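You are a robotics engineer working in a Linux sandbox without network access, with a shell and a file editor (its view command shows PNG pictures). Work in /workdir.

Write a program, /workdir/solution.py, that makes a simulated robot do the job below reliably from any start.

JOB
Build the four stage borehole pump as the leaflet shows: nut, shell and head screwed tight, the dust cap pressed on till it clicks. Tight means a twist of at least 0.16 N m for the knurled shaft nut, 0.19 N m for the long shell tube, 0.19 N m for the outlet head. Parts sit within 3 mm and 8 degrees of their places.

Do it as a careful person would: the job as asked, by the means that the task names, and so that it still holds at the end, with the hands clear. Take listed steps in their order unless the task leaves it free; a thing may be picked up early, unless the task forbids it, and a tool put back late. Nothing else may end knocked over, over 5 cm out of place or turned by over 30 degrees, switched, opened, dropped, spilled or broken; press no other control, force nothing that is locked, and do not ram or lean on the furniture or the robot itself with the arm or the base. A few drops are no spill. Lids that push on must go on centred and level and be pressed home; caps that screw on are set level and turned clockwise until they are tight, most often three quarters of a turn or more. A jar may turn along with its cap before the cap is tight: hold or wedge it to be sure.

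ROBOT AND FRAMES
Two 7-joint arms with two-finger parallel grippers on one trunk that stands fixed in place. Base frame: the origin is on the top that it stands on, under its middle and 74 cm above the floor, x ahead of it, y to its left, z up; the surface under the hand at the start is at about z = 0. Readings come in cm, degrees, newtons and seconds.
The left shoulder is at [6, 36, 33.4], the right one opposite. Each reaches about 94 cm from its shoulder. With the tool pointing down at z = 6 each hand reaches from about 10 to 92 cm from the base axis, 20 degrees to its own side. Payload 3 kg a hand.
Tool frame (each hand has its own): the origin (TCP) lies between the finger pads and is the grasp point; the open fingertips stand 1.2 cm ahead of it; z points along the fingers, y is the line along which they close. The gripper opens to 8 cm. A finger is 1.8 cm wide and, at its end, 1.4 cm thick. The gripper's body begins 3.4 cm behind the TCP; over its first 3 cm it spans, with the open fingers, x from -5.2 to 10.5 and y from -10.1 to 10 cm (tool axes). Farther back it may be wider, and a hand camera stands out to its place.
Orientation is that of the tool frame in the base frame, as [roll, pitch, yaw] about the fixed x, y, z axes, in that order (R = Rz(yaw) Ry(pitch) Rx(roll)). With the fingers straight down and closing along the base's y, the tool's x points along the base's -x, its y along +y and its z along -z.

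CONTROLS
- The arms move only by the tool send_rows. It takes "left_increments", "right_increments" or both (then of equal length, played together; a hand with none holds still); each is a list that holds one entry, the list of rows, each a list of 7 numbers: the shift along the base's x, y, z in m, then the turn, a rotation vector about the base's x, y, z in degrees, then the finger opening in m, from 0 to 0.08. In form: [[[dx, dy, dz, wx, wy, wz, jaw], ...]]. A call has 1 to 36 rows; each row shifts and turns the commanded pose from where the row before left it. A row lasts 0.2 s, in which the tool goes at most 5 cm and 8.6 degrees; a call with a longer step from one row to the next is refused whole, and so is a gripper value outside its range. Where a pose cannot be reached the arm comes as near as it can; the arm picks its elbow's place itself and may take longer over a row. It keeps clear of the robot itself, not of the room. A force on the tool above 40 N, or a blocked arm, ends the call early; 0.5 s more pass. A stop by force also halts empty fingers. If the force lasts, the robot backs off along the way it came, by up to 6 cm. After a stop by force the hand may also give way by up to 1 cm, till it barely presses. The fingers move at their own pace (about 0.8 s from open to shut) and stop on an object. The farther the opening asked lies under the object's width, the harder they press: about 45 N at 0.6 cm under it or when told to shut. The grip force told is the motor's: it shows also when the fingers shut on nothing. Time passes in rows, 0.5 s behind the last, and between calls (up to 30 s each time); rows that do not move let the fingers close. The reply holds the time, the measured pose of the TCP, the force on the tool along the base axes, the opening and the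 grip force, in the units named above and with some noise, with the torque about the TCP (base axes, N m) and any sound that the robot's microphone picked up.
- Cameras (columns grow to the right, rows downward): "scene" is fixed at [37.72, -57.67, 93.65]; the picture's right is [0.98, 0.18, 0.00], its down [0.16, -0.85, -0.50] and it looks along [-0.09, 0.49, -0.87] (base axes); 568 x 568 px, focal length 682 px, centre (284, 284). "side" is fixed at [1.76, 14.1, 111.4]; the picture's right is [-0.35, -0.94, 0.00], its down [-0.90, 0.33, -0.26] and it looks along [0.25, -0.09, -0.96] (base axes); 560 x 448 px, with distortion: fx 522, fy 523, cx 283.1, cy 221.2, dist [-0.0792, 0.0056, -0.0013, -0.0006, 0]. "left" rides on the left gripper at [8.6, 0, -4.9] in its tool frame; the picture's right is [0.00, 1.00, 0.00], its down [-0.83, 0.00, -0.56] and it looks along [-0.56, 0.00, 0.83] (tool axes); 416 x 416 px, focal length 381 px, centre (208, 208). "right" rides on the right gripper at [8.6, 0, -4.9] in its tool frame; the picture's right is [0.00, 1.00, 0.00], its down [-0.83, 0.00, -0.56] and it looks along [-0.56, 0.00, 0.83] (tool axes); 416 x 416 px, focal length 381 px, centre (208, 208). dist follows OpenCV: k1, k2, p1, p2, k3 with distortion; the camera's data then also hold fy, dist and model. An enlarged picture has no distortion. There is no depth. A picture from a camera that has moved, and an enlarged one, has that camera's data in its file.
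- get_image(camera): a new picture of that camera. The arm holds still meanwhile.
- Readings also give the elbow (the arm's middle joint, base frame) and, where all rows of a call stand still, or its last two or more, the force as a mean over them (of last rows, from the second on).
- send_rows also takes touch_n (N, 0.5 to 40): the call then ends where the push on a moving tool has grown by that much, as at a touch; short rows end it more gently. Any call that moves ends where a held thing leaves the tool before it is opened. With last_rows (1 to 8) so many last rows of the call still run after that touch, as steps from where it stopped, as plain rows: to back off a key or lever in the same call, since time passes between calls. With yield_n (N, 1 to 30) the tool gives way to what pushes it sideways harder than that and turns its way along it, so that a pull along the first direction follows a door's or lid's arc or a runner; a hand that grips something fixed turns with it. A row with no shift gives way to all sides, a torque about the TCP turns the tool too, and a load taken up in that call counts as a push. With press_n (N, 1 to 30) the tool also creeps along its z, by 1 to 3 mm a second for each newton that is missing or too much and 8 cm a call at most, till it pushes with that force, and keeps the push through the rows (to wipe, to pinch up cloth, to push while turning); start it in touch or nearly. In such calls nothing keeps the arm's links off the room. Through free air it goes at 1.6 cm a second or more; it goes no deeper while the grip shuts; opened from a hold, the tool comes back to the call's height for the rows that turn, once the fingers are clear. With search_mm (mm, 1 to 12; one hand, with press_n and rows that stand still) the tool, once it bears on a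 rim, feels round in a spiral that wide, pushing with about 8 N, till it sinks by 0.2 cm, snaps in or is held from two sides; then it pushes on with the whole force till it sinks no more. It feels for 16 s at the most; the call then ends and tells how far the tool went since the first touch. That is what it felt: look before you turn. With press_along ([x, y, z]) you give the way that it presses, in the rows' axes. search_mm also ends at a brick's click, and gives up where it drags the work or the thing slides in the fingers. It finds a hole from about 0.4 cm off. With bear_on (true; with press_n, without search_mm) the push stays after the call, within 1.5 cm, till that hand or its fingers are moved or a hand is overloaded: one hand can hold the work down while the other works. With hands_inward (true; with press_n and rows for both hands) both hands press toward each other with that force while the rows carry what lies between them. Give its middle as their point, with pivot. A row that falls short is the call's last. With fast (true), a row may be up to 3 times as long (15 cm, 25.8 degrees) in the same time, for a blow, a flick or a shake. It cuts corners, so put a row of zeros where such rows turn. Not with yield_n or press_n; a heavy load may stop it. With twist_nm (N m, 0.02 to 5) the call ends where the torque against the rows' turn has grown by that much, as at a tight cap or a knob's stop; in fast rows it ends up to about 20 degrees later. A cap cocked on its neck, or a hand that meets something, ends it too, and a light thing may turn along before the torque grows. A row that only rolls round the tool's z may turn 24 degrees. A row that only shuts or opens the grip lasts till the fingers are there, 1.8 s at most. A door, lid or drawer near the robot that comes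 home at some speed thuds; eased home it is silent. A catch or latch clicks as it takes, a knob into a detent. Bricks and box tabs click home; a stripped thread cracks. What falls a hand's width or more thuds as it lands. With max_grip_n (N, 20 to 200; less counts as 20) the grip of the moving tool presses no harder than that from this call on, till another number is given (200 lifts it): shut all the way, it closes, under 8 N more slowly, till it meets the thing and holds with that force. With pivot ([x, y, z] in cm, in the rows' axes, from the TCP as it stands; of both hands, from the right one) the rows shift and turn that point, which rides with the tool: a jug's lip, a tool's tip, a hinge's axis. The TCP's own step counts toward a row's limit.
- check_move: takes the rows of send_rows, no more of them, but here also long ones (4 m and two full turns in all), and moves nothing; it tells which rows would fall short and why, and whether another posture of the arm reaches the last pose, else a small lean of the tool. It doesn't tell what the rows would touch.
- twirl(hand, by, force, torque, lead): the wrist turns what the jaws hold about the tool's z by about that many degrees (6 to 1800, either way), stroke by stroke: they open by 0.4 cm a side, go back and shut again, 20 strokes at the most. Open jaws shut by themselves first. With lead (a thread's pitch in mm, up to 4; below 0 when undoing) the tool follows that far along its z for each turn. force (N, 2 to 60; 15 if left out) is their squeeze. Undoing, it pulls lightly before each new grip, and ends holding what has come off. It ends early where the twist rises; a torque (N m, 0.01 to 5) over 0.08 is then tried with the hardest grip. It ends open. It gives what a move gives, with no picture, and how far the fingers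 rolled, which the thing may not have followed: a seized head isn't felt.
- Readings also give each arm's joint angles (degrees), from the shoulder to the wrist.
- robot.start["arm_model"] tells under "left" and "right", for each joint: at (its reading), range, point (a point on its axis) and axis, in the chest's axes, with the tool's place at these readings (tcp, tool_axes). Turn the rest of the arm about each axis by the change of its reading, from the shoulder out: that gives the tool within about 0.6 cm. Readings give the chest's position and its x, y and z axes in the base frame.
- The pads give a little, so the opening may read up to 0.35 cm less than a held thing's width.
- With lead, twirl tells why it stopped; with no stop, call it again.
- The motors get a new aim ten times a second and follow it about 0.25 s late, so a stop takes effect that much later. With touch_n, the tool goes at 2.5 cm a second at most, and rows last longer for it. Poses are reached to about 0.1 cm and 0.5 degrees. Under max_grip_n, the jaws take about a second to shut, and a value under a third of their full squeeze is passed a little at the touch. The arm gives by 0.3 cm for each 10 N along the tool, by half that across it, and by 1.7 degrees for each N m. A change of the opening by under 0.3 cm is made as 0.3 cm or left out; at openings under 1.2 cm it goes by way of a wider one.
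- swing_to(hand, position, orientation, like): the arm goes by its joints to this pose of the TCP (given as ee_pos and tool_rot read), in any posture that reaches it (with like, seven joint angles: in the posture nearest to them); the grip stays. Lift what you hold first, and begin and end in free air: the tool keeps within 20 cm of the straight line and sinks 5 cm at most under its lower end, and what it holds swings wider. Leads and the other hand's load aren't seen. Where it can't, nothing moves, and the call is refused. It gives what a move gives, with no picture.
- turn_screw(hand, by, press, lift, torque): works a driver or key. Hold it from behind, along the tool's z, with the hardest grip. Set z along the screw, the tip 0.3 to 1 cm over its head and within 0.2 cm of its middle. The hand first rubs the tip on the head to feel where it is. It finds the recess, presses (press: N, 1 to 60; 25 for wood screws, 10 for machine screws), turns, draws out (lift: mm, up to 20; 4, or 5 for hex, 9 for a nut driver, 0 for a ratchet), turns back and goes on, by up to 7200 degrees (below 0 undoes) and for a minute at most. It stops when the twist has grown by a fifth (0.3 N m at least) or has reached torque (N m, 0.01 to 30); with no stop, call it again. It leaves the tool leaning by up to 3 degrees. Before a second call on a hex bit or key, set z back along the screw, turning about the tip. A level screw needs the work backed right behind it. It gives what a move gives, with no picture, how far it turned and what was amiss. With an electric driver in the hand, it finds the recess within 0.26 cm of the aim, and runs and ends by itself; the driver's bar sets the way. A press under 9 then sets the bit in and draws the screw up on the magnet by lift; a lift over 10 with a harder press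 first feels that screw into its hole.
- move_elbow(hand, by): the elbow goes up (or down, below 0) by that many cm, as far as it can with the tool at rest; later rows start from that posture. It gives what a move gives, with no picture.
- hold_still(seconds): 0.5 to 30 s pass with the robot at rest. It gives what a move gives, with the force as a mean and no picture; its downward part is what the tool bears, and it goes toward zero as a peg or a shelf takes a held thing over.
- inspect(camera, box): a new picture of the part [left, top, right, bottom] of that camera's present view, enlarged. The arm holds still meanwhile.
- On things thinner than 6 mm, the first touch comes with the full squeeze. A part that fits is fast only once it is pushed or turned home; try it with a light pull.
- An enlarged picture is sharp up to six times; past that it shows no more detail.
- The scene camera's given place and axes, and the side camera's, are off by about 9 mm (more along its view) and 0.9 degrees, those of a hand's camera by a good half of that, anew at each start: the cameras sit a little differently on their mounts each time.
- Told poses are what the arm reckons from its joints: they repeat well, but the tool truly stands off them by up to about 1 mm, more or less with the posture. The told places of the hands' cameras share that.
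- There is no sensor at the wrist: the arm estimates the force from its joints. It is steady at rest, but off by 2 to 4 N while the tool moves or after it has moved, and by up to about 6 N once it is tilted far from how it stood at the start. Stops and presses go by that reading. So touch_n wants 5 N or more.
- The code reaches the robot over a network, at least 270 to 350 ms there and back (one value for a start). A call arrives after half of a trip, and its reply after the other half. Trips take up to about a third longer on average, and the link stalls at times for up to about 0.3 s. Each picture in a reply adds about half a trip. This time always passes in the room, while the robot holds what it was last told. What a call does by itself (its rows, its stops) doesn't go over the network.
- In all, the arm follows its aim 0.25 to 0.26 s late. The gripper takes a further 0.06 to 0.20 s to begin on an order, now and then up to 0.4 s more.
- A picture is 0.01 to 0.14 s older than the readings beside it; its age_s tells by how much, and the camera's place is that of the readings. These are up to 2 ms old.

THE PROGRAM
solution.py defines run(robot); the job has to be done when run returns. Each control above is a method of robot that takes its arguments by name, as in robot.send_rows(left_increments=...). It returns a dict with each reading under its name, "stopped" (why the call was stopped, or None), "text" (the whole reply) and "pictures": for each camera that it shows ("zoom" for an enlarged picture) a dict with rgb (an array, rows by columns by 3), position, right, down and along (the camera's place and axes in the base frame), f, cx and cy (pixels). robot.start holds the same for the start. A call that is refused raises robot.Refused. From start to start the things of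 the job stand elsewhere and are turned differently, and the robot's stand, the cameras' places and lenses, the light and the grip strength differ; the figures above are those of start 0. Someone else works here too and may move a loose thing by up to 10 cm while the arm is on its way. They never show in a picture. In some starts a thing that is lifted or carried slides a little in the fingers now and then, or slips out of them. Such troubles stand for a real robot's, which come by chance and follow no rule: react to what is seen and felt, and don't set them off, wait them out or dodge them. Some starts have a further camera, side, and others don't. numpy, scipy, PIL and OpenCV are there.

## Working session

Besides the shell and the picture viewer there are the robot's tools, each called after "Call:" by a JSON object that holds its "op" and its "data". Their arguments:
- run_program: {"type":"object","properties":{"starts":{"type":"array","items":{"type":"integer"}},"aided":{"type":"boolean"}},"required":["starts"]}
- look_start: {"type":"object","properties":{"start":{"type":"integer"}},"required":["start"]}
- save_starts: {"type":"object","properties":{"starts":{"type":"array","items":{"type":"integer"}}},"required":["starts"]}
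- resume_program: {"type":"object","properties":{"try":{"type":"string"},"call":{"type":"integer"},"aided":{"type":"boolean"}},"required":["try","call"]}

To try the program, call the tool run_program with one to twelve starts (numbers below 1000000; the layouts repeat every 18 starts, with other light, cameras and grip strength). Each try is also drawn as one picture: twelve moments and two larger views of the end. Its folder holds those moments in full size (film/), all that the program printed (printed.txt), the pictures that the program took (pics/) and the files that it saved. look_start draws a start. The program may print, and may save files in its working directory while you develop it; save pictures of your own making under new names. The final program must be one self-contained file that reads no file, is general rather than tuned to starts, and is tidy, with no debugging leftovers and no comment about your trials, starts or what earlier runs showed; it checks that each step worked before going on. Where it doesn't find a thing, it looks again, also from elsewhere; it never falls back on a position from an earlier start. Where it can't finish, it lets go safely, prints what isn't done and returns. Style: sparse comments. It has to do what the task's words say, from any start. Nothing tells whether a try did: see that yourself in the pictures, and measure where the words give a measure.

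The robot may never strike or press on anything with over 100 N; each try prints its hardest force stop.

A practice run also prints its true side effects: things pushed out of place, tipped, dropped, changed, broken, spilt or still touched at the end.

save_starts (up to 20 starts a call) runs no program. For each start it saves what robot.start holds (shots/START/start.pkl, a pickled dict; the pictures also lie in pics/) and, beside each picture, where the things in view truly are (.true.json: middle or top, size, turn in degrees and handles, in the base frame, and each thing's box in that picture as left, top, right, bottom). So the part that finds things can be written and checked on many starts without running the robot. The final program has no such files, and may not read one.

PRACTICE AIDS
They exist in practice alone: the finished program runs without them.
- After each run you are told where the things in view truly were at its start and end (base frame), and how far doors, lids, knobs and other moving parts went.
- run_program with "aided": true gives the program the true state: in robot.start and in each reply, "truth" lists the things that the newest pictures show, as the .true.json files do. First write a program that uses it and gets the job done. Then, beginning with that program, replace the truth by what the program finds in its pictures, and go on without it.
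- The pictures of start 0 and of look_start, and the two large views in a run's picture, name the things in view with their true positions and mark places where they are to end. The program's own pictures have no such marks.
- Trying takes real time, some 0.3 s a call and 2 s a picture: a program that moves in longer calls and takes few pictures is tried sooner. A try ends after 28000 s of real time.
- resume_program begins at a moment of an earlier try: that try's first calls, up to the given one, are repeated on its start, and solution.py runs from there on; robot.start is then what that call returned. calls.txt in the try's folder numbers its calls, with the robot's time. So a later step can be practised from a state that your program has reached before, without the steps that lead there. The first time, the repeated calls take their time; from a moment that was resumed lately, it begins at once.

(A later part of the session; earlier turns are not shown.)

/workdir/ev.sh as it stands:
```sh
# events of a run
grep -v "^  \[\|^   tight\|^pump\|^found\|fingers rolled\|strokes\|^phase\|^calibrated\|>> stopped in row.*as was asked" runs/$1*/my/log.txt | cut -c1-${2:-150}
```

```bash
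cd /workdir && ls && wc -l src/*.py && sh ev.sh 037_start0 | cut -c1-200 | head -120
```

```text
__pycache__
build.py
dev.py
ed.py
ev.sh
fake.py
keep
kin.py
lg.sh
lib.py
mont.py
pics
runs
shots
show.py
solution.py
src
start0
v
vis.py
xp.py
xp2.py
xp3.py
   58 src/a_head.py
  140 src/b_arm.py
   90 src/c_room.py
  192 src/d_fit.py
  104 src/e_parts.py
  235 src/f_bot.py
  228 src/g_find.py
  203 src/h_eyes.py
  351 src/i_hands.py
  365 src/j_job.py
 1966 total
#### drop bearing
== bearing [13.9 18.9 -0. ] 0 1.31 right 340 45 [  7.  53.  58. 125.   1.  33.  76.]
located bearing [13.92 18.91  0.73] [ 0.05 -0.02  0.03] 0.73
dropped at [42. 12. 22.] 45
      >> heard: thud
## state 69 dropped t=156.9 real=108 cpu=36
strays bearing [(np.float64(1.28), [41.3, 11.0, 0.7], 0), (np.float32(0.57), [41.3, 11.0, 0.7], 0), (np.float32(0.26), [26.2, -6.4, 1.2], 144), (np.fl
   poses [(np.float64(0.7), 14), (np.float64(0.69), 14), (np.float64(0.68), 14), (np.float64(0.27), 157), (np.float64(0.23), 160), (np.float64(0.23), 
studied bearing [41.2  10.94  1.19] tilt 14 to 90 low 0.04 0.7 [True, True]
    TRUE top bearing [41.3, 11.0, 1.2] 98.0 14 [-0.2, 2.5]
## state 79 right t=177.0 real=127 cpu=47
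== aside
== bowl [35.1 14.1 -0. ] 0 0.8 left 300 0 [ 38.   1.  -1. 162.   0.  16. -23.]
located bowl [35.14 14.15  0.85] [0.04 0.04 0.05] 0.84
in hand bowl [-0.01 -0.01 -0.05 -0.13  0.39  0.  ] 0.59
in hand bowl [-0.    0.    0.   -0.03  0.08  0.  ] 0.61
set down bowl [46. 44.  0.] tilt 0 miss 0.0
## state 103 right t=226.2 real=161 cpu=51
== bearing [41.2 10.8  0.5] 14 2.54 left 270 -12 [-17.  12.  47. 155.   8.  10. -68.]
located bearing [41.28 10.95  1.18] [0.08 0.01 0.03] 0.75
in hand bearing [ 0.01 -0.01 -0.11  0.23 -0.3   0.  ] 0.69
in hand bearing [-0.02 -0.01  0.01  0.05 -0.06 -0.  ] 0.77
set down bearing [42. 20.  0.] tilt 2 miss 7.5
   poses [(np.float64(0.66), 1), (np.float64(0.3), 168), (np.float64(0.29), 169), (np.float64(0.23), 155), (np.float64(0.22), 127), (np.float64(0.19),
studied bearing [41.99 19.99  0.72] tilt 1 to -100 low 0.0 0.66 [True, True]
    TRUE top bearing [42.0, 20.0, 0.7] 127.0 0 [0.0, 1.4]
amiss: (righted bearing in 2 )
#### drop head
== head [26.7 -9.  -0. ] 0 0.55 left 270 45 [ 72.  40.  -1.  94. -12.  89. -13.]
located head [26.84 -8.93  2.06] [ 0.11  0.06 -0.04] 0.73
dropped at [38. 11. 22.] 0
      >> heard: thud
## state 147 dropped t=309.4 real=215 cpu=59
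strays head [(np.float32(0.26), [46.4, 6.4, 2.5], 103), (np.float32(0.26), [34.3, 21.1, 2.5], 103), (np.float32(0.25), [53.1, 2.0, 2.5], 103), (np.flo
   poses [(np.float64(0.14), 116), (np.float64(0.08), 172), (np.float64(0.08), 169), (np.float64(0.08), 104), (np.float64(0.07), 167), (np.float64(0.0
studied head [46.11  5.12  2.46] tilt 116 to -3 low -0.35 0.14 [False, False]
   poses [(np.float64(0.48), 98), (np.float64(0.48), 97), (np.float64(0.17), 16), (np.float64(0.14), 104), (np.float64(0.14), 14), (np.float64(0.13), 
studied head [34.24 21.18  2.6 ] tilt 98 to 161 low -0.02 0.48 [True, True]
## state 162 right t=342.9 real=248 cpu=78
== head [36.2 20.5  2.9] 98 8.24 right 341 -12 [ 83.  34. -18. 108.  -3.  38.  89.]
located head [34.15 21.18  2.54] [-0.09 -0.   -0.08] 0.61
in hand head [ 0.01 -0.01 -0.17  0.01 -0.53  2.69] 0.71
in hand head [-0.02 -0.    0.02  0.01  0.08  0.07] 0.73
set down head [ 46. -28.   0.] tilt 31 miss 31.0
   poses [(np.float64(0.62), 0), (np.float64(0.21), 169), (np.float64(0.21), 165), (np.float64(0.21), 157), (np.float64(0.2), 176), (np.float64(0.14),
studied head [ 46.7  -28.54   2.17] tilt 0 to 167 low 0.05 0.62 [True, True]
amiss: (righted head in 1 )
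#### drop nut
== nut [40.7 -8.4 -0. ] 0 1.65 left 240 45 [ 96.  50. -35.  97. -10.  68. -49.]
located nut [40.83 -8.48  0.6 ] [ 0.09 -0.04  0.  ] 0.84
dropped at [33. 10. 22.] -45
      >> heard: thud
## state 210 dropped t=448.5 real=314 cpu=90
strays nut [(np.float64(1.39), [40.4, 16.2, 0.6], 0), (np.float32(0.65), [40.4, 16.2, 0.6], 0), (np.float32(0.61), [33.7, 5.8, 1.2], 90), (np.float32(
   poses [(np.float64(0.73), 0), (np.float64(0.72), 0), (np.float64(0.71), 0), (np.float64(0.27), 81), (np.float64(0.19), 70)]
studied nut [40.39 16.19  0.64] tilt 0 to -50 low 0.03 0.73 [True, True]
    TRUE knurled shaft nut [40.4, 16.2, 0.6] 55.0 0 [0.0, 1.2]
amiss: (righted nut in 0 )
#### drop sleeve
== sleeve [25.7 20.8 -0. ] 0 0.44 left 340 45 [ 27.  14.   3. 144.   7.  67.   5.]
located sleeve [25.67 20.88  1.39] [-0.03  0.08 -0.  ] 0.71
dropped at [35. -4. 13.] -75
      >> heard: thud
## state 235 dropped t=503.4 real=351 cpu=100
strays sleeve [(np.float32(0.62), [34.8, -4.9, 1.4], 0), (np.float32(0.53), [31.9, 3.6, 2.7], 90), (np.float32(0.42), [31.9, -26.4, 2.7], 90), (np.flo
   poses [(np.float64(0.55), 7), (np.float64(0.29), 7), (np.float64(0.19), 84), (np.float64(0.17), 89)]
studied sleeve [34.82 -5.03  1.72] tilt 7 to 146 low -0.01 0.55 [True, True]
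    TRUE strainer sleeve [34.8, -5.0, 1.7] -36.0 173 [0.0, 3.5]
## state 245 right t=524.6 real=369 cpu=109
== drag sleeve [-6.1 -5.1  0. ] left 15 0
      >> stopped in row 16 (left hand): the force on the tool passed its limit at 40 N (the readings are from after the stop); the commanded pose is n
   poses [(np.float64(0.33), 9), (np.float64(0.17), 15), (np.float64(0.16), 21), (np.float64(0.16), 17), (np.float64(0.16), 14), (np.float64(0.15), 20
studied sleeve [32.44 -7.29  1.28] tilt 9 to 176 low -0.5 0.33 [True, True]
    TRUE strainer sleeve [32.5, -7.2, 1.4] -47.0 180 [0.0, 2.8]
strays sleeve [(np.float32(0.59), [34.2, 1.2, 2.7], 90), (np.float32(0.56), [32.6, -7.1, 1.4], 0), (np.float32(0.44), [33.9, 14.6, 2.7], 90), (np.floa
   poses [(np.float64(0.21), 81), (np.float64(0.16), 88), (np.float64(0.15), 20), (np.float64(0.14), 37), (np.float64(0.14), 20), (np.float64(0.13), 2
studied sleeve [33.96  2.45  2.37] tilt 81 to -2 low -0.51 0.21 [True, True]
    TRUE strainer sleeve [32.5, -7.2, 1.4] -47.0 180 [0.0, 2.8]
   poses [(np.float64(0.47), 0), (np.float64(0.27), 16), (np.float64(0.23), 13), (np.float64(0.18), 90), (np.float64(0.16), 13), (np.float64(0.12), 92
studied sleeve [32.46 -7.27  1.41] tilt 0 to -134 low 0.01 0.47 [True, True]
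    TRUE strainer sleeve [32.5, -7.2, 1.4] -47.0 180 [0.0, 2.8]
amiss: (righted sleeve in 1 )
#### drop diffuser
== diffuser [ 41.2 -17.6  -0. ] 0 1.13 right 50 45 [ 35.  32.  -1. 114. -11.  78.  -9.]
located diffuser [ 41.22 -17.56   0.54] [-0.01  0.09  0.04] 0.82
dropped at [47.  4. 22.] -45
      >> heard: thud
## state 294 dropped t=636.9 real=444 cpu=128
strays diffuser [(np.float64(1.24), [45.6, 5.2, 0.5], 0), (np.float32(0.61), [45.7, 5.3, 0.5], 0)]
   poses [(np.float64(0.75), 13), (np.float64(0.42), 159), (np.float64(0.42), 158), (np.float64(0.42), 157), (np.float64(0.19), 77), (np.float64(0.16)
studied diffuser [45.63  5.24  0.96] tilt 13 to 1 low 0.03 0.75 [True, True]
    TRUE diffuser plate [45.7, 5.3, 0.9] 84.0 13 [-0.2, 2.0]
## state 303 right t=655.8 real=464 cpu=140
== drag diffuser [4.  6.9 0. ] left 330 0
      >> stopped in row 25 (left hand): the force on the tool passed its limit at 40 N (the readings are from after the stop); the commanded pose is n
   poses [(np.float64(0.7), 0), (np.float64(0.52), 3), (np.float64(0.44), 7), (np.float64(0.4), 172), (np.float64(0.4), 171), (np.float64(0.39), 172),
studied diffuser [48.98  9.25  0.55] tilt 0 to 6 low 0.03 0.7 [True, True]
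    TRUE diffuser plate [49.0, 9.3, 0.5] 81.0 0 [0.0, 1.0]
amiss: (righted diffuser in 1 )
## end 319 real=492 cpu=149
```

```bash
cd /workdir && sh lg.sh 037_start0 | grep -B8 -A4 stopped | cut -c1-220 | head -80; cat ev.sh lg.sh; cat keep/drop.py; cat keep/full.py; cat xp3.py
```

```text
in hand bowl [-0.01 -0.01 -0.05 -0.13  0.39  0.  ] 0.59
  [95] 212.7 swing_to l dq 1  -> [49.97, 37.17, 6.53] [-179.7, 0.3, 179.8] F[-2.1, 1.9, -0.4] w4.81 44.5
  [96] 214.2  l n3 d[-4.0, 6.93, -0.0]  j0.0  -> [45.98, 44.0, 6.54] [-179.8, 0.3, -179.8] F[-1.1, 1.0, 0.4] w4.81 44.7
   tight [-0.    0.    0.   -0.03  0.08  0.  ] 0.61 loose [ 0.    0.    0.   -0.03  0.09  0.  ] 0.61
in hand bowl [-0.    0.    0.   -0.03  0.08  0.  ] 0.61
set down bowl [46. 44.  0.] tilt 0 miss 0.0
  [99] 219.5  l n4 d[-0.0, 0.0, -3.8] w[-0.0, -0.1, 0.0] j0.0 {'touch_n': 9} -> [46.01, 44.04, 2.64] [-179.8, 0.2, -179.9] F[-2.2, 1.5, 0.7] w4.81 44.6
  [100] 222.3  l n10 d[-0.0, 0.0, -1.8]  j0.0 {'touch_n': 6} -> [46.02, 44.05, 1.56] [-179.8, 0.2, -179.9] F[-1.3, 2.5, 0.6] w4.81 45.6
      >> stopped in row 9 (left hand): the force on the tool changed by as much as was asked
  [101] 223.6  l n1   j6.7  -> [46.02, 44.05, 1.55] [-179.8, 0.2, -179.9] F[-1.5, 2.7, 0.4] w6.71 0.1
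  [102] 224.7  l n1 d[0.0, 0.0, 0.7]  j6.7  -> [46.0, 44.05, 2.29] [-179.8, 0.3, -179.9] F[-0.3, 1.8, -0.5] w6.71 0.0
  [103] 226.2  l n3 d[-0.08, -0.02, 8.24]  j6.7  -> [45.89, 44.0, 10.57] [-179.9, 0.5, -179.9] F[-1.1, 1.6, -0.7] w6.71 0.1
## state 103 right t=226.2 real=161 cpu=51
--
    TRUE strainer sleeve [34.8, -5.0, 1.7] -36.0 173 [0.0, 3.5]
## state 245 right t=524.6 real=369 cpu=109
== drag sleeve [-6.1 -5.1  0. ] left 15 0
  [246] 530.7  l n1   j0.0  -> [37.2, -1.92, 15.77] [-179.8, -2.2, 50.0] F[-2.8, 1.6, 1.4] w0.0 35.0
  [247] 535.8 swing_to l dq 5  -> [34.89, -5.07, 19.48] [179.7, -0.1, -165.0] F[-2.0, 2.3, -1.8] w0.0 34.8
  [248] 537.2  l n3 d[0.0, -0.0, -8.0]  j0.0  -> [34.87, -5.02, 11.4] [179.8, -0.1, -165.1] F[-2.8, 2.1, -0.7] w0.0 34.6
  [249] 540.6  l n6 d[0.0, -0.0, -6.0]  j0.0 {'touch_n': 9} -> [34.86, -5.05, 5.46] [179.8, -0.1, -165.1] F[-1.6, 1.2, -0.2] w0.0 34.8
  [250] 544.2  l n19 d[-0.0, 0.0, -3.76]  j0.0 {'touch_n': 6} -> [34.84, -5.01, 3.04] [179.7, -0.1, -165.1] F[-1.1, 3.2, -0.2] w0.0 35.0
      >> stopped in row 14 (left hand): the force on the tool changed by as much as was asked
  [251] 548.2  l n27 d[-6.13, -5.14, 0.0]  j0.0 {'press_n': 7, 'press_along': [0, 0, -1]} -> [31.9, -7.39, 3.1] [179.9, 0.1, -165.1] F[0.0, 1.8, 1.0] w0.0 0.2
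      >> stopped in row 16 (left hand): the force on the tool passed its limit at 40 N (the readings are from after the stop)
  [252] 549.8  l n3 d[0.0, 0.0, 6.0]  j0.0  -> [31.91, -7.42, 9.03] [-180.0, 0.1, -165.1] F[-1.0, 0.5, -0.7] w0.0 0.1
  [253] 551.6  l n1   j8.0  -> [31.91, -7.44, 9.01] [-180.0, 0.1, -165.1] F[-0.8, 0.4, -0.6] w7.98 0.0
  [254] 553.5  l n4 d[-6.8, -4.09, 6.97] w[-0.8, 2.2, 5.1] j8.0  -> [25.08, -11.5, 16.03] [-179.9, -1.9, -159.8] F[-1.5, 1.5, -1.8] w7.98 0.0
  [256] inspect left sleeve
--
## state 303 right t=655.8 real=464 cpu=140
== drag diffuser [4.  6.9 0. ] left 330 0
  [304] 666.6 swing_to r dq 2  -> [54.18, -16.58, 26.02] [-179.9, 0.1, -87.9] F[0.5, -0.8, -0.9] w7.98 0.1
  [305] 669.7 swing_to r dq 1  -> [36.04, -61.3, 41.51] [179.9, 0.0, 139.9] F[0.9, -0.3, -0.1] w7.98 0.1
  [306] 671.6  l n1   j0.0  -> [44.59, 35.99, 57.96] [177.7, 6.4, 159.8] F[-1.5, 0.6, -2.2] w0.0 25.0
  [307] 674.2 swing_to l dq 1  -> [45.63, 5.21, 9.93] [179.9, -0.1, 149.9] F[-2.0, 1.1, -0.2] w0.0 25.8
  [308] 677.4  l n7 d[0.0, -0.0, -6.0]  j0.0 {'touch_n': 9} -> [45.67, 5.25, 3.93] [179.9, -0.1, 149.9] F[-1.5, -1.0, 1.3] w0.0 24.8
  [309] 680.1  l n12 d[-0.0, 0.0, -2.26]  j0.0 {'touch_n': 6} -> [45.64, 5.19, 2.74] [179.9, -0.1, 149.9] F[-2.1, 0.5, 0.8] w0.0 25.3
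      >> stopped in row 9 (left hand): the force on the tool changed by as much as was asked
  [310] 685.8  l n27 d[4.0, 6.93, 0.0]  j0.0 {'press_n': 7, 'press_along': [0, 0, -1]} -> [48.99, 10.94, 2.25] [180.0, -0.1, 149.9] F[-0.9, 0.8, 0.9] w0.01 0.6
      >> stopped in row 25 (left hand): the force on the tool passed its limit at 40 N (the readings are from after the stop)
  [311] 687.3  l n3 d[0.0, 0.0, 6.0]  j0.0  -> [48.91, 10.89, 8.16] [180.0, 0.0, 149.9] F[-0.2, 0.1, 1.0] w0.0 0.0
  [312] 689.4  l n1   j8.0  -> [48.93, 10.86, 8.15] [180.0, 0.0, 149.9] F[-0.1, 0.1, 0.8] w8.0 0.1
  [313] 691.0  l n3 d[-2.43, 2.34, 6.13] w[0.9, 1.9, 10.1] j8.0  -> [46.55, 13.19, 14.37] [180.0, -2.0, 159.8] F[-0.3, 0.5, -0.2] w8.0 0.1
  [315] inspect left diffuser
# events of a run
grep -v "^  \[\|^   tight\|^pump\|^found\|fingers rolled\|strokes\|^phase\|^calibrated\|>> stopped in row.*as was asked" runs/$1*/my/log.txt | cut -c1-${2:-150}
# compact log of a run
grep -v "get_image\|hold_still\|check every" runs/$1*/my/log.txt | cut -c1-230 | sed 's/send_rows//; s/d\[0.0, 0.0, 0.0\]//; s/w\[-*0.0, -*0.0, -*0.0\]//; s/; the commanded pose.*//; s/ Tz[-0-9.]*//'
import sys; sys.path.insert(0,'/workdir')
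import dev; dev.load(globals()); exec(open('/workdir/xp3.py').read())
SETS=[['diffuser','bowl','impeller','valve','cap'],['bearing','head','nut','sleeve','diffuser']]
def right(b,kind,before):
    for n in range(7):
        wanted=[t for t in b.room.things if t.kind==kind and t not in before]
        if wanted[0].upright() and b.choose(wanted,STEEP): print('amiss: (righted',kind,'in',n,')'); return
        choice=b.choose(wanted,STEEP); save(b,'right')
        if not choice: b.make_room(wanted)
        elif b.take(*choice): b.set_down()
    print('amiss: (NOT righted',kind,')')
def go(robot):
    b=Fitter(robot); b.look_round(); b.note([])
    seed=int(abs(robot.start['left_ee_pos'][0]*100)); rng=np.random.default_rng(seed)
    for kind in SETS[int(b.base['left'][1]>0)]:
        robot.tag=kind; print('#### drop',kind)
        b.fetch(kind,{45:0,32:1,20:2,0:3}); before=list(b.room.things); h=b.hand
        for _ in range(200):
            if rng.random()<0.3: p=b.base[h]+rng.uniform(6,9)*heading(rng.uniform(0,360))+22*UP; lean=rng.choice([45,0,-45])
            else: p=np.array([rng.uniform(24,44),rng.uniform(-30,30),13]); lean=rng.choice([-75,-60])
            q,_=b.postures(h,p,downward(rng.uniform(0,360),lean),2.0)
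            if len(q): break
        b.travel(h,q[0]); print('dropped at',p.round(),lean); b.let_go(8); save(b,'dropped')
        try:
            b.search(kind,p); right(b,kind,before)
        except Trouble as t: print('Stopped:',t)
def run(robot): guarded(robot,go)
import sys; sys.path.insert(0,'/workdir')
import dev; dev.load(globals()); exec(open('/workdir/xp3.py').read())
# development harness: logs, state snapshots and truth beside the real program
import pickle,time,traceback
np.set_printoptions(precision=2,suppress=True,linewidth=170)
KEEP=('mount','base','base_yaw','phase','hand','held','fitted','span','aim','jaw','load','room','axis','yaw','pump')
LONG={'sleeve':'sleeve','bowl':'bowl','impeller':'impeller','diffuser':'diffuser','bearing':'bearing','nut':'nut','tube':'tube','head':'head','valve':'valve','cap':'cap'}
def save(b,label):
    def flat(t): return t and {k:v for k,v in vars(t).items() if k!='shape'}
    d={k:getattr(b,k) for k in KEEP if k not in('room','held','empty','pump')}
    d['room']={k:v for k,v in vars(b.room).items() if k not in('arms','things')}; d['things']=[flat(t) for t in b.room.things]; d['held']=flat(b.held)
    d['arm_model']=b.robot.start['arm_model']
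    pickle.dump(d,open(f'my/state_{b.robot.n:04d}.pk','wb')); print(f'## state {b.robot.n} {label} t={b.last["t"]} real={time.time()-b.robot.t0:.0f} cpu={time.process_time():.0f}')
def restore(robot,f):
    d=pickle.load(open(f,'rb')); robot.start['arm_model']=d.pop('arm_model'); b=Fitter(robot)
    def thing(t):
        if t: u=Thing(t['kind'],t['p'],t['R']); vars(u).update(t); return u
    vars(b.room).update(d.pop('room')); b.room.things=[thing(t) for t in d.pop('things')]; b.held=thing(d.pop('held')); vars(b).update(d)
    b.note(b.fitted); return b
def tr(b,kind,near=None):
    T=[t for t in getattr(b.robot,'__dict__').get('truth') or [] if kind in t['name'] and 'centre' in t]
    if near is not None: T=sorted(T,key=lambda t:np.linalg.norm(t['centre']-near))[:1]
    for t in T: print('    TRUE',t['name'],t['centre'],t['yaw'],t.get('tilt'),t.get('foot_top_z'))
def hook(cls,name,before=None,after=None):
    f=getattr(cls,name)
    def g(self,*a,**k):
        if before: before(self,*a)
        r=f(self,*a,**k)
        if after: after(self,*a)
        return r
    setattr(cls,name,g)
def tag(b,kind,*a): b.robot.tag=kind; save(b,kind)
hook(Fitter,'insert',tag); hook(Fitter,'unscrew_tube',lambda b:tag(b,'unscrew'))
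hook(Eyes,'study',None,lambda b,g:tr(b,g.kind,g.middle()))
hook(Fitter,'measure',None,lambda b,kind,seat,high:tr(b,kind,b.base[b.hand]+(seat+SHAPES[kind].height/2)*UP))
hook(Hands,'in_hand',None,lambda b,p:b.held.kind in('tube','impeller') and tr(b,b.held.kind,b.pose(b.hand)[0]))
hook(Hands,'take',lambda b,t,g:t.kind=='tube' and print('    tube end',t.R[:,2]))
_Trouble=Trouble.__init__
def guarded(robot,f,calls=3000,seconds=5000):
    con=dev.tofile(); robot=dev.Spy(robot,calls=calls,seconds=seconds)
    try: f(robot)
    except BaseException: traceback.print_exc(file=sys.stdout)
    print('## end',robot.n,f'real={time.time()-robot.t0:.0f} cpu={time.process_time():.0f}'); sys.stdout.flush()
    L=open('my/log.txt').read().splitlines(); sys.stdout=con
    print('\n'.join([l for l in L if l.startswith(('amiss','Stopped','Not fitted','The pump','Traceback','## end')) or 'heard' in l][-14:]))
_run=run
def run(robot): guarded(robot,_run)
```

```bash
cd /workdir && cat src/a_head.py src/c_room.py src/e_parts.py src/f_bot.py
```

```text
"""Builds the four stage borehole pump. Lengths in cm, angles in degrees, base frame."""
import heapq
import itertools
from collections import Counter

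import cv2
import numpy as np
from scipy import ndimage
from scipy.optimize import linear_sum_assignment
from scipy.spatial.transform import Rotation

HANDS = ('left', 'right')
UP = np.array([0.0, 0.0, 1.0])


class Trouble(Exception):
    """A step did not work."""


def unit(v):
    return v / np.maximum(np.linalg.norm(v, axis=-1, keepdims=True), 1e-12)


def dot(a, b):
    return (a * b).sum(-1)


def wrap(angle, period=360.0):
    return (angle + period / 2) % period - period / 2


def turn(rotvec):
    return Rotation.from_rotvec(np.array(rotvec, float), degrees=True).as_matrix()


def rotvec(R):
    return Rotation.from_matrix(R).as_rotvec(degrees=True)


def heading(yaw):
    return np.array([np.cos(np.radians(yaw)), np.sin(np.radians(yaw)), 0.0])


def downward(yaw, lean=0.0):
    """Fingers down, the camera looking towards yaw; a positive lean lifts the camera."""
    return turn([0, 0, yaw]) @ turn([0, lean, 0]) @ np.diag([-1.0, 1.0, -1.0])


def tipped(R, axis, onto):
    """R turned the shortest way till its axis points along onto."""
    axis = R @ axis
    return turn(unit(np.cross(axis, onto)) * np.degrees(np.arccos(np.clip(axis @ onto, -1, 1)))) @ R


def yaw_of(R):
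    return np.degrees(np.arctan2(-R[0, 1], R[1, 1]))


LEAFLET_SLOPE, LEAFLET_HEIGHT = np.radians(64), 29


class Room:
    """What the arms have to keep clear of."""

    def __init__(self, arms):
        self.arms = arms
        self.wall_y = arms['left'].shoulder[1] + 14
        self.wall_x = 72.0
        self.leaflet = (50.0, -35.0, 45.0)
        self.plate = (25, -15, 0), (55, 25, 1.2)
        self.pump = [(40, 4, 15, 20)]
        self.bolts, self.things = [], []
        self.feet = [(arm.shoulder[0], arm.shoulder[1], r, top) for arm in arms.values() for r, top in ((7.4, 6), (6.3, 16))]
        self.feet.append((0, 0, 5.3, 8))
        self.blocks = [((-11, -2.8, 0), (7.5, 2.8, 11))]
        for arm in arms.values():
            x, y, _ = arm.shoulder
            self.blocks += [((x - 16, y - 9.6, 0), (x + 1, y + 9.6, 2.5)), ((x - 14, y - 7.5, 0), (x, y + 7.5, 11))]
        self.mast = np.array([[-1.5 - 0.18 * z, 0, 9 + z, 3.4] for z in range(0, 90, 4)])

    def admit(self, balls):
        """The walls lie beyond what the robot takes up."""
        self.wall_x, self.wall_y = np.maximum((balls[:, :2] + balls[:, 3:]).max(0) + 2, (self.wall_x, self.wall_y))

    def settle(self, base, yaw):
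        """The leaflet leans behind the pump, and the walls lie beyond it."""
        x, y, _ = base
        half = 5.55 * np.abs(heading(yaw)).sum()
        self.wall_x, self.wall_y = max(self.wall_x, x + 36), max(self.wall_y, y + 57)
        self.leaflet = (x + 14.5, y - 22, y + 22)
        self.plate = (x - half, y - half, 0), (x + half, y + half, 0.55)
        self.bolts = [(*(base + 6.2 * heading(yaw + a))[:2], 0.5, 1.0) for a in range(45, 360, 90)]
        self.pump = [(x, y, 2.85, 7), (x, y, 0.55, SHAFT_TOP)]

    def shows(self, picture, thing):
        """Whether a thing lies where parts can, with nothing known between it and the camera."""
        ray = np.linspace(np.r_[thing.middle(), 0], np.r_[picture.p, 0], 40)[:-8]
        gaps = np.minimum.reduce([self.fixed_gaps(ray), self.stand_gaps(ray), ball_gaps(ray, picture.arms) + 1])
        return ray[0, 0] > -6 and ray[0, 1] > -62 and gaps.min() > 0

    def off_plate(self, thing):
        return box_gaps(np.r_[thing.middle()[:2], 0, 0], *self.plate)

    def fixed_gaps(self, balls):
        x, y, z, r = np.moveaxis(balls, -1, 0)
        foot, y0, y1 = self.leaflet
        slope = (foot - x) * np.sin(LEAFLET_SLOPE) + z * np.cos(LEAFLET_SLOPE)
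        beside = np.maximum(y0 - y, y - y1)
        face = np.maximum(slope, z - LEAFLET_HEIGHT)
        leaflet = np.hypot(np.maximum(face, 0), np.maximum(beside, 0)) + np.minimum(np.maximum(face, beside), 0)
        gaps = np.minimum.reduce([leaflet, self.wall_y - y, self.wall_x - x, x + 27]) - r
        return np.minimum.reduce([gaps, box_gaps(balls, *self.plate), post_gaps(balls, self.pump + self.bolts)])

    def stand_gaps(self, balls):
        return np.minimum.reduce([post_gaps(balls, self.feet), ball_gaps(balls, self.mast)]
                                 + [box_gaps(balls, *block) for block in self.blocks])

    def loose_gaps(self, balls, skip=None):
        posts = [post for thing in self.things if thing is not skip for post in thing.posts()]
        gaps = np.full(balls.shape[:-1], 8.0)
        low = balls[..., 2] - balls[..., 3] < 14
        if posts and low.any():
            gaps[low] = post_gaps(balls[low], posts)
        return gaps

    def hand_gap(self, balls, skip=None):
        """Clearance of a placed hand; its body has to stay off the bench, and well off the robot's stand."""
        body = np.arange(balls.shape[-2]) < len(HAND_BALLS)
        return np.minimum.reduce([self.fixed_gaps(balls), self.loose_gaps(balls, skip), self.stand_gaps(balls) - 2.3 * body,
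                                  np.where(body, balls[..., 2] - balls[..., 3], np.inf)]).min(-1)

    def gap(self, hand, q, tool, other, skip=None):
        """Clearance of the postures q (n, 7), with more asked of the links than of the hand; and that to the other arm."""
        p, R, links = self.arms[hand].shape(q)
        held = placed(tool, p, R)
        free = links[:, 4:]
        around = np.minimum.reduce([self.fixed_gaps(free[:, 3:]).min(-1), self.stand_gaps(free[:, 3:]).min(-1) - 1,
                                    self.loose_gaps(free, skip).min(-1), (free[..., 2] - free[..., 3]).min(-1)])
        around = np.minimum(around, (self.wall_y - links[:, 7:, 1] - links[:, 7:, 3]).min(-1))
        front = np.concatenate([links[:, 19:], held], 1)
        own = np.linalg.norm(front[:, :, None, :3] - links[:, None, :9, :3], axis=-1)
        own = (own - front[:, :, None, 3] - links[:, None, :9, 3]).min((1, 2))
        fore = np.linalg.norm(held[:, :, None, :3] - links[:, None, 16:21, :3], axis=-1)
        fore = (fore - held[:, :, None, 3] - links[:, None, 16:21, 3]).min((1, 2))
        apart = ball_gaps(np.concatenate([links, held], 1), other).min(-1)
        return np.minimum.reduce([self.hand_gap(held, skip), around - 1, own - 0.5, fore + 1, apart - 5]), apart


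# ---------------------------------------------------------------- the parts

def polygon(radius, z, sides=6, phase=0.0):
    corners = [radius * heading(phase + 360 * i / sides) + z * UP for i in range(sides + 1)]
    return list(zip(corners, corners[1:]))


def ring(inner, outer, low, high):
    return [(inner, low), (outer, low), (outer, high), (inner, high)]


def dish(bore, floor, top):
    return [(bore, 0), (2.0, 0), (2.03, 0.2), (2.46, 0.2), (2.46, top), (2.2, top), (2.1, top - 0.07), (2.1, floor), (bore, floor)]


SEAT, STAGE, HEX_TOP, SHAFT_TOP, TUBE_LENGTH = 6.8, 2.2, 15.87, 18.2, 13.4
BASE_OUTLINE = [(0, 0.7), (2.82, 0.7), (2.82, 2.97), (2.46, 2.97), (2.46, 6.92), (2.38, 7.0), (2.18, 7.0), (2.1, 6.92), (2.1, SEAT), (0, SEAT)]
SHAFT_OUTLINE = [(0, SEAT), (0.45, SEAT), (0.45, 15.95), (0.4, 16.03), (0.4, 18.04), (0.3, SHAFT_TOP), (0, SHAFT_TOP)]
PLATE = polygon(5.5 * 2 ** 0.5, 0.7, 4, 45)
SHAPES = {
    'sleeve': Shape(ring(2.52, 2.7, 0, 2.79)),
    'bowl': Shape(dish(1.0, 0.5, 1.6)),
    'impeller': Shape([(0.5, 0), (1.85, 0), (1.85, 0.6), (0.8, 0.6), (0.8, 1.7), (0.74, 1.8), (0.5, 1.8)],
                      lines=polygon(0.565, 1.8), core=0.5),
    'diffuser': Shape(dish(0.87, 0.75, 1.0)),
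    'bearing': Shape([(0.56, 0), (2.0, 0), (2.03, 0.2), (2.35, 0.2), (2.35, 0.51), (1.1, 0.51), (1.1, 1.4), (0.56, 1.4)]),
    'nut': Shape(ring(0.44, 1.23, 0, 1.2)),
    'tube': Shape(ring(2.53, 2.74, 0, TUBE_LENGTH)),
    'head': Shape([(0.88, 0), (2.48, 0), (2.48, 0.8), (2.74, 0.8), (2.74, 1.36), (2.1, 1.36), (2.1, 4.2), (1.46, 4.2), (1.35, 4.1),
                   (1.35, 1.4), (0.88, 1.4)]),
    'valve': Shape([(0, 0), (0.8, 0), (0.8, 0.6), (1.21, 0.6), (1.21, 0.92), (0.6, 0.92), (0.6, 4.19), (0, 4.19)]),
    'cap': Shape([(0, 0), (1.3, 0), (1.3, 0.5), (1.85, 0.5), (1.85, 2.07), (0, 2.07)]),
}
# The width between the pads, and how high over the part's foot the fingers end.
GRIPS = {'sleeve': (5.4, 1.4), 'bowl': (4.92, 0.35), 'impeller': (1.6, 0.75), 'diffuser': (4.92, 0.2), 'bearing': (2.2, 0.68),
         'nut': (2.46, 0.2), 'tube': (5.48, TUBE_LENGTH - 2.6), 'head': (4.5, 2.0), 'valve': (1.2, 3.1), 'cap': (3.7, 0.8)}
# The width and the height at which a part is taken that does not stand upright, and the tilts at which it may lie.
WAISTS = {'sleeve': (5.4, 1.4, 90), 'bowl': (4.92, 0.9, 90, 180), 'impeller': (3.7, 0.3, 90, 131, 180), 'nut': (2.46, 0.6, 90),
          'diffuser': (4.92, 0.6, 90, 180), 'bearing': (4.7, 0.35, 144, 180), 'tube': (5.48, TUBE_LENGTH - 1.4, 90),
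          'head': (5.48, 1.1, 103, 180), 'valve': (1.2, 2.9, 100), 'cap': (3.7, 1.3, 90, 180)}


def hexagon(phase):
    top = polygon(0.52, HEX_TOP, phase=phase)
    return top + [(a, a * [1, 1, 0] + SEAT * UP) for a, _ in top]


def pump_shape(parts=(), phase=None):
    """The base with the parts (kind, height) that are on it."""
    outlines = [outline + [0, z] for kind, z in parts for outline in SHAPES[kind].outlines]
    return Shape(BASE_OUTLINE, SHAFT_OUTLINE, *outlines, lines=PLATE + ([] if phase is None else hexagon(phase)), core=0.45)


class Thing:
    """A part; p is the middle of its foot, the z of R its axis. While it is held, both are in the tool frame."""

    def __init__(self, kind, p, R=np.eye(3)):
        self.kind, self.shape, self.p, self.R = kind, SHAPES[kind], np.array(p, float), R
        self.failed = []
        self.either_way = kind in ('tube', 'sleeve', 'nut')
        self.studied, self.floor = False, 0.0

    def middle(self):
        return self.p + self.R[:, 2] * self.shape.height / 2

    def tilt(self):
        return np.degrees(np.arccos(np.clip(self.R[2, 2], -1, 1)))

    def upright(self):
        return self.tilt() < 4

    def span(self):
        return (GRIPS if self.upright() else WAISTS)[self.kind][0]

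    def bearing(self):
        return np.degrees(np.arctan2(self.R[1, 2], self.R[0, 2]))

    def swap_ends(self):
        self.p, self.R = self.p + self.shape.height * self.R[:, 2], self.R * [1, -1, -1]

    def balls(self):
        r, h = self.shape.radius, self.shape.height
        size = min(r, h / 2, 1.4)
        levels = np.linspace(size, h - size, int((h - 2 * size) / size + 1.9))
        return np.array([[*(self.p + self.R @ ((r - size) * heading(a) + z * UP)), size + 0.2]
                         for a in range(0, 360, 60) for z in levels])

    def overlaps(self, other):
        return any(np.hypot(x - u, y - v) < 0.6 * (r + s) for x, y, r, _ in self.posts() for u, v, s, _ in other.posts())

    def posts(self):
        r, h = self.shape.radius, self.shape.height
        top = self.middle()[2] + self.shape.sag(self.R * [1, -1, -1])
        if abs(self.R[2, 2]) > 0.95:
            return [(*self.middle()[:2], r, top)]
        ends = np.linspace(min(r / 2, h / 2), max(h - r / 2, h / 2), int(h / r) + 1)
        return [(*(self.p + t * self.R[:, 2])[:2], 1.1 * r, top) for t in ends]


def resting(kind, middle, tilt, bearing):
    R, shape = turn([0, 0, bearing]) @ turn([0, tilt, 0]), SHAPES[kind]
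    return Thing(kind, np.r_[middle[:2], shape.sag(R)] - R[:, 2] * shape.height / 2, R)


# ---------------------------------------------------------------- motion

SWING_APART = 9.5


def strain(arm, q):
    """How awkward postures are."""
    tight = np.maximum(20 - np.minimum(q - arm.low, arm.high - q), 0)
    stretch = np.maximum(STRAIGHT_ELBOW + 30 - q[..., 3], 0)
    return ((tight ** 2).sum(-1) + stretch ** 2) / 200 + (np.abs(q[..., 2]) + np.abs(q[..., 4])) / 60 + (q[..., 4] / 60) ** 2


class Body:
    """The robot, its last readings and what it knows of the room."""

    def __init__(self, robot):
        self.robot = robot
        self.last = robot.start
        self.arms = {hand: Arm(robot.start, hand) for hand in HANDS}
        self.room = Room(self.arms)
        self.aim = {hand: self.pose(hand) for hand in HANDS}
        self.jaw = {hand: self.width(hand) for hand in HANDS}
        self.load = dict.fromkeys(HANDS)
        self.stations, self.sounds = {}, []
        for hand in HANDS:
            self.room.admit(self.balls(hand, self.joints(hand)))
        self.parked = {'left': np.array([0, -32, 0, 115, 0, 90, -20.0]), 'right': np.array([-40, -30, 0, 136, 0, 74, 0.0])}

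    def pose(self, hand):
        return (np.array(self.last[hand + '_ee_pos']),
                Rotation.from_euler('xyz', self.last[hand + '_tool_rot'], degrees=True).as_matrix())

    def joints(self, hand):
        return np.array(self.last[hand + '_joint angles'])

    def width(self, hand):
        return self.last[hand + '_grip_width']

    def twist(self, hand):
        return self.last[hand + '_wrist_torque'][2]

    def balls(self, hand, q):
        p, R, links = self.arms[hand].shape(q)
        return np.vstack([links, placed(hand_balls(self.width(hand), self.load[hand]), p, R)])

    def call(self, name, **arguments):
        try:
            self.last = getattr(self.robot, name)(**arguments)
        except self.robot.Refused as refusal:
            raise Trouble(f'{name} was refused: {refusal}') from None
        self.sounds += [line for line in self.last['text'].splitlines() if line.startswith('heard')]
        return self.last

    def rows(self, hand, rows, **options):
        """Plays rows of shift (cm) and turn; returns why they were stopped, or None."""
        for first in range(0, len(rows), 36):
            part = np.array(rows[first:first + 36], float)
            sent = [[*(row[:3] / 100).tolist(), *row[3:].tolist(), min(self.jaw[hand], 8) / 100] for row in part]
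            reply = self.call('send_rows', **{hand + '_increments': [sent]}, **options)
            p, R = self.aim[hand]
            for row in part:
                p, R = p + row[:3], turn(row[3:]) @ R
            short = 'press_n' not in options and np.linalg.norm(p - self.pose(hand)[0]) > 1
            self.aim[hand] = self.pose(hand) if reply['stopped'] or short or 'press_n' in options else (p, R)
            if reply['stopped'] or short:
                return reply['stopped'] or f'the {hand} hand fell short'
        return None

    def steps(self, hand, p, R=None, step=3.0):
        p0, R0 = self.aim[hand]
        shift, swing = p - p0, np.zeros(3) if R is None else rotvec(R @ R0.T)
        count = int(max(np.linalg.norm(shift) / step, np.linalg.norm(swing) / 8)) + 1
        return [np.r_[shift, swing] / count] * count

    def line(self, hand, p, R=None, step=3.0, **options):
        return self.rows(hand, self.steps(hand, p, R, step), **options)

    def trim(self, hand, p, R):
        """Works off what the arm lacks of a pose."""
        for _ in range(3):
            at, turned = self.pose(hand)
            if np.linalg.norm(p - at) < 0.045 and np.linalg.norm(rotvec(R @ turned.T)) < 0.35:
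                return
            self.line(hand, self.aim[hand][0] + 0.8 * (p - at), turn(0.8 * rotvec(R @ turned.T)) @ self.aim[hand][1])

    def grip(self, hand, opening, **options):
        self.jaw[hand] = opening
        self.rows(hand, [np.zeros(6)], **options)
        return self.width(hand)

    def gaps(self, hand, q, skip=None, opening=None, alone=False):
        """Clearance of postures, overall and to the other arm; alone takes that one as parked."""
        other = HANDS[hand == 'left']
        balls = self.balls(other, self.parked[other] if alone else self.joints(other))
        tool = hand_balls(self.width(hand) if opening is None else opening, self.load[hand])
        return self.room.gap(hand, np.atleast_2d(q), tool, balls, skip)

    def postures(self, hand, p, R, need=0.5, **options):
        """Clear postures for a pose, the best first, with their costs."""
        arm = self.arms[hand]
        q = arm.postures(p, R, 2.0)
        q = q[np.argsort(strain(arm, q))[:24]]
        if not len(q):
            return q, np.zeros(0)
        gap, apart = self.gaps(hand, q, **options)
        cost = strain(arm, q) + 0.3 * np.maximum(3 - gap, 0) + 2 * np.maximum(1 - gap, 0) + 0.1 * np.maximum(SWING_APART - apart, 0)
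        order = [i for i in np.argsort(cost) if gap[i] > need]
        return q[order], cost[order]

    def clear(self, hand, q, margin, apart=0.0):
        """Whether a run of postures keeps a margin, of which less is asked near ends that are tight themselves."""
        gap, between = self.gaps(hand, q)
        travel = np.abs(q - q[0]).max(1)
        ends = np.minimum(gap[0] + travel / 30, gap[-1] + (travel[-1] - travel) / 30) - 0.3
        return bool((gap >= np.minimum(margin, ends)).all() and between.min() > apart)

    def clear_swing(self, hand, a, b, margin, shunned):
        if any(np.abs(end - q).max() < 4 for q in shunned for end in (a, b)):
            return False
        t = np.linspace(0, 1, int(np.abs(b - a).max() / 2.5) + 3)[:, None]
        q = a + t * (b - a)
        p, R, _ = self.arms[hand].shape(q)
        if (np.linalg.norm(p - p[0] - t * (p[-1] - p[0]), axis=1).max() > 16 or p[:, 2].min() < min(p[[0, -1], 2]) - 3
                or R[:, 2, 2].max() > R[[0, -1], 2, 2].max() + 0.25):
            return False
        return self.clear(hand, q, margin, SWING_APART)

    def waypoints(self, hand):
        if hand not in self.stations:
            arm, found = self.arms[hand], []
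            for reach, bearing, z, yaw in itertools.product((36, 52), range(-110, 111, 22), (15, 26, 40), (-70, 0, 70)):
                q = arm.postures(arm.shoulder * [1, 1, 0] + reach * heading(bearing) + z * UP, downward(bearing + yaw))
                if len(q):
                    elbow = arm.frames(q)[0][:, 3, 1]
                    found.append(q[np.argmin(strain(arm, q) + 0.3 * np.maximum(elbow - self.room.wall_y + 12, 0))])
            self.stations[hand] = np.array(found)
        return self.stations[hand]

    def escapes(self, hand, q, margin, tries):
        """A tree of clear straight ways from q, as postures and the index of each one's parent."""
        arm, chance = self.arms[hand], np.random.default_rng(tries)
        p, R, _ = arm.shape(q)
        out, home = unit((p - arm.shoulder) * [1, 1, 0]), unit(([36, arm.shoulder[1] / 4, 0] - p) * [1, 1, 0])
        shifts = [8 * UP, 16 * UP, 26 * UP, 10 * out + 5 * UP, 14 * out + 18 * UP, -10 * R[:, 2] + 2 * UP, -12 * out + 8 * UP]
        shifts += [length * home + rise * UP for length, rise in ((7, 3), (14, 2), (14, 8), (22, 5), (22, 16), (30, 12))]
        if self.load[hand] is not None:
            shifts += [8 * heading(bearing) for bearing in range(0, 360, 60)]
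        nodes, parents, scores = [q], [None], [0.0]
        for i in range(len(shifts) + tries):
            if i < len(shifts):
                parent, shift, swing = 0, shifts[i], np.zeros(3)
            else:
                parent = int(np.argmax(scores + chance.normal(0, 4, len(scores))))
                shift, swing = chance.normal(0, 7, 3) + 3 * UP, chance.normal(0, 1, 3) * [8, 8, 20]
            p, R, _ = arm.shape(nodes[parent])
            way = arm.follow(nodes[parent], p + shift, turn(swing) @ R)
            if way is not None and self.clear(hand, way, margin):
                gap, apart = self.gaps(hand, way[-1])
                if gap[0] > margin:
                    nodes.append(way[-1])
                    parents.append(parent)
                    scores.append(min(gap[0], 6) + min(apart[0], 14) - strain(arm, way[-1]))
        return nodes, parents

    def route(self, hand, goal, margin, tries, shunned):
        """Legs (straight or not, posture) to the goal, by a lazy search over waypoints; None if there is no way."""
        arm, start = self.arms[hand], self.joints(hand)
        way = arm.follow(start, *arm.shape(goal)[:2]) if np.abs(goal - start).max() < 45 else None
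        if way is not None and np.abs(way[-1] - goal).max() < 12 and self.clear(hand, way, margin):
            return [(True, goal)]
        if self.clear_swing(hand, start, goal, margin, shunned):
            return [(False, goal)]
        (exits, after), (entries, before) = (self.escapes(hand, q, margin, tries) for q in (start, goal))
        stations, end = self.waypoints(hand), len(exits)
        nodes = np.vstack([*exits, *entries, stations[self.gaps(hand, stations)[0] > margin]])
        straight = {(a, b) for b, a in enumerate(after) if b} | {(end + a, end + b) for a, b in enumerate(before) if a}
        cost = np.linalg.norm((nodes[:, None] - nodes) * [1, 1, 0.8, 1, 0.5, 0.5, 0.3], axis=-1) + 20
        if self.load[hand] is not None:
            cost += 4 * np.maximum(arm.shape(nodes)[0][:, 2] - 18, 0)
        usable = np.flatnonzero(self.gaps(hand, nodes)[1] > SWING_APART)
        queue, reached = [(0.0, 0.0, [0])], set()
        for _ in range(600):
            while queue and queue[0][2][-1] in reached:
                heapq.heappop(queue)
            if not queue:
                break
            _, spent, path = heapq.heappop(queue)
            node = path[-1]
            if node and tuple(path[-2:]) not in straight and not self.clear_swing(hand, *nodes[path[-2:]], margin, shunned):
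                continue
            if node == end:
                return [(leg in straight, nodes[leg[1]]) for leg in zip(path, path[1:])]
            reached.add(node)
            for other in {b for a, b in straight if a == node} | set(usable if node in usable else ()):
                total = spent + cost[node, other]
                heapq.heappush(queue, (total + 1.3 * cost[other, end] * (other != end), total, path + [int(other)]))
        return None

    def travel(self, hand, goal):
        shunned = []
        for _ in range(8):
            routes = (self.route(hand, goal, *effort, shunned) for effort in ((2.0, 0), (2.0, 40), (0.7, 0), (0.7, 120)))
            route = next(filter(None, routes), None)
            for straight, q in route or ():
                p, R, _ = self.arms[hand].shape(q)
                if straight:
                    stopped = self.line(hand, p, R)
                else:
                    angles = Rotation.from_matrix(R).as_euler('xyz', degrees=True)
                    try:
                        reply = self.call('swing_to', hand=hand, position=p.tolist(), orientation=angles.tolist(), like=q.tolist())
                    except Trouble:
                        shunned += [q] + [self.joints(hand)] * (len(shunned) > 0)
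                        break
                    stopped = reply['stopped']
                    self.aim[hand] = self.pose(hand) if stopped else (p, R)
                if stopped:
                    raise Trouble(stopped)
            else:
                if route:
                    return
                break
        raise Trouble(f'no clear way for the {hand} arm')

    def go(self, hand, p, R, need=0.5):
        q, _ = self.postures(hand, np.asarray(p, float), R, need)
        if not len(q):
            raise Trouble(f'the {hand} hand cannot get to {np.round(p)}')
        self.travel(hand, q[0])

    def park(self, hand):
        if np.abs(self.joints(hand) - self.parked[hand]).max() > 12:
            self.travel(hand, self.parked[hand])
```

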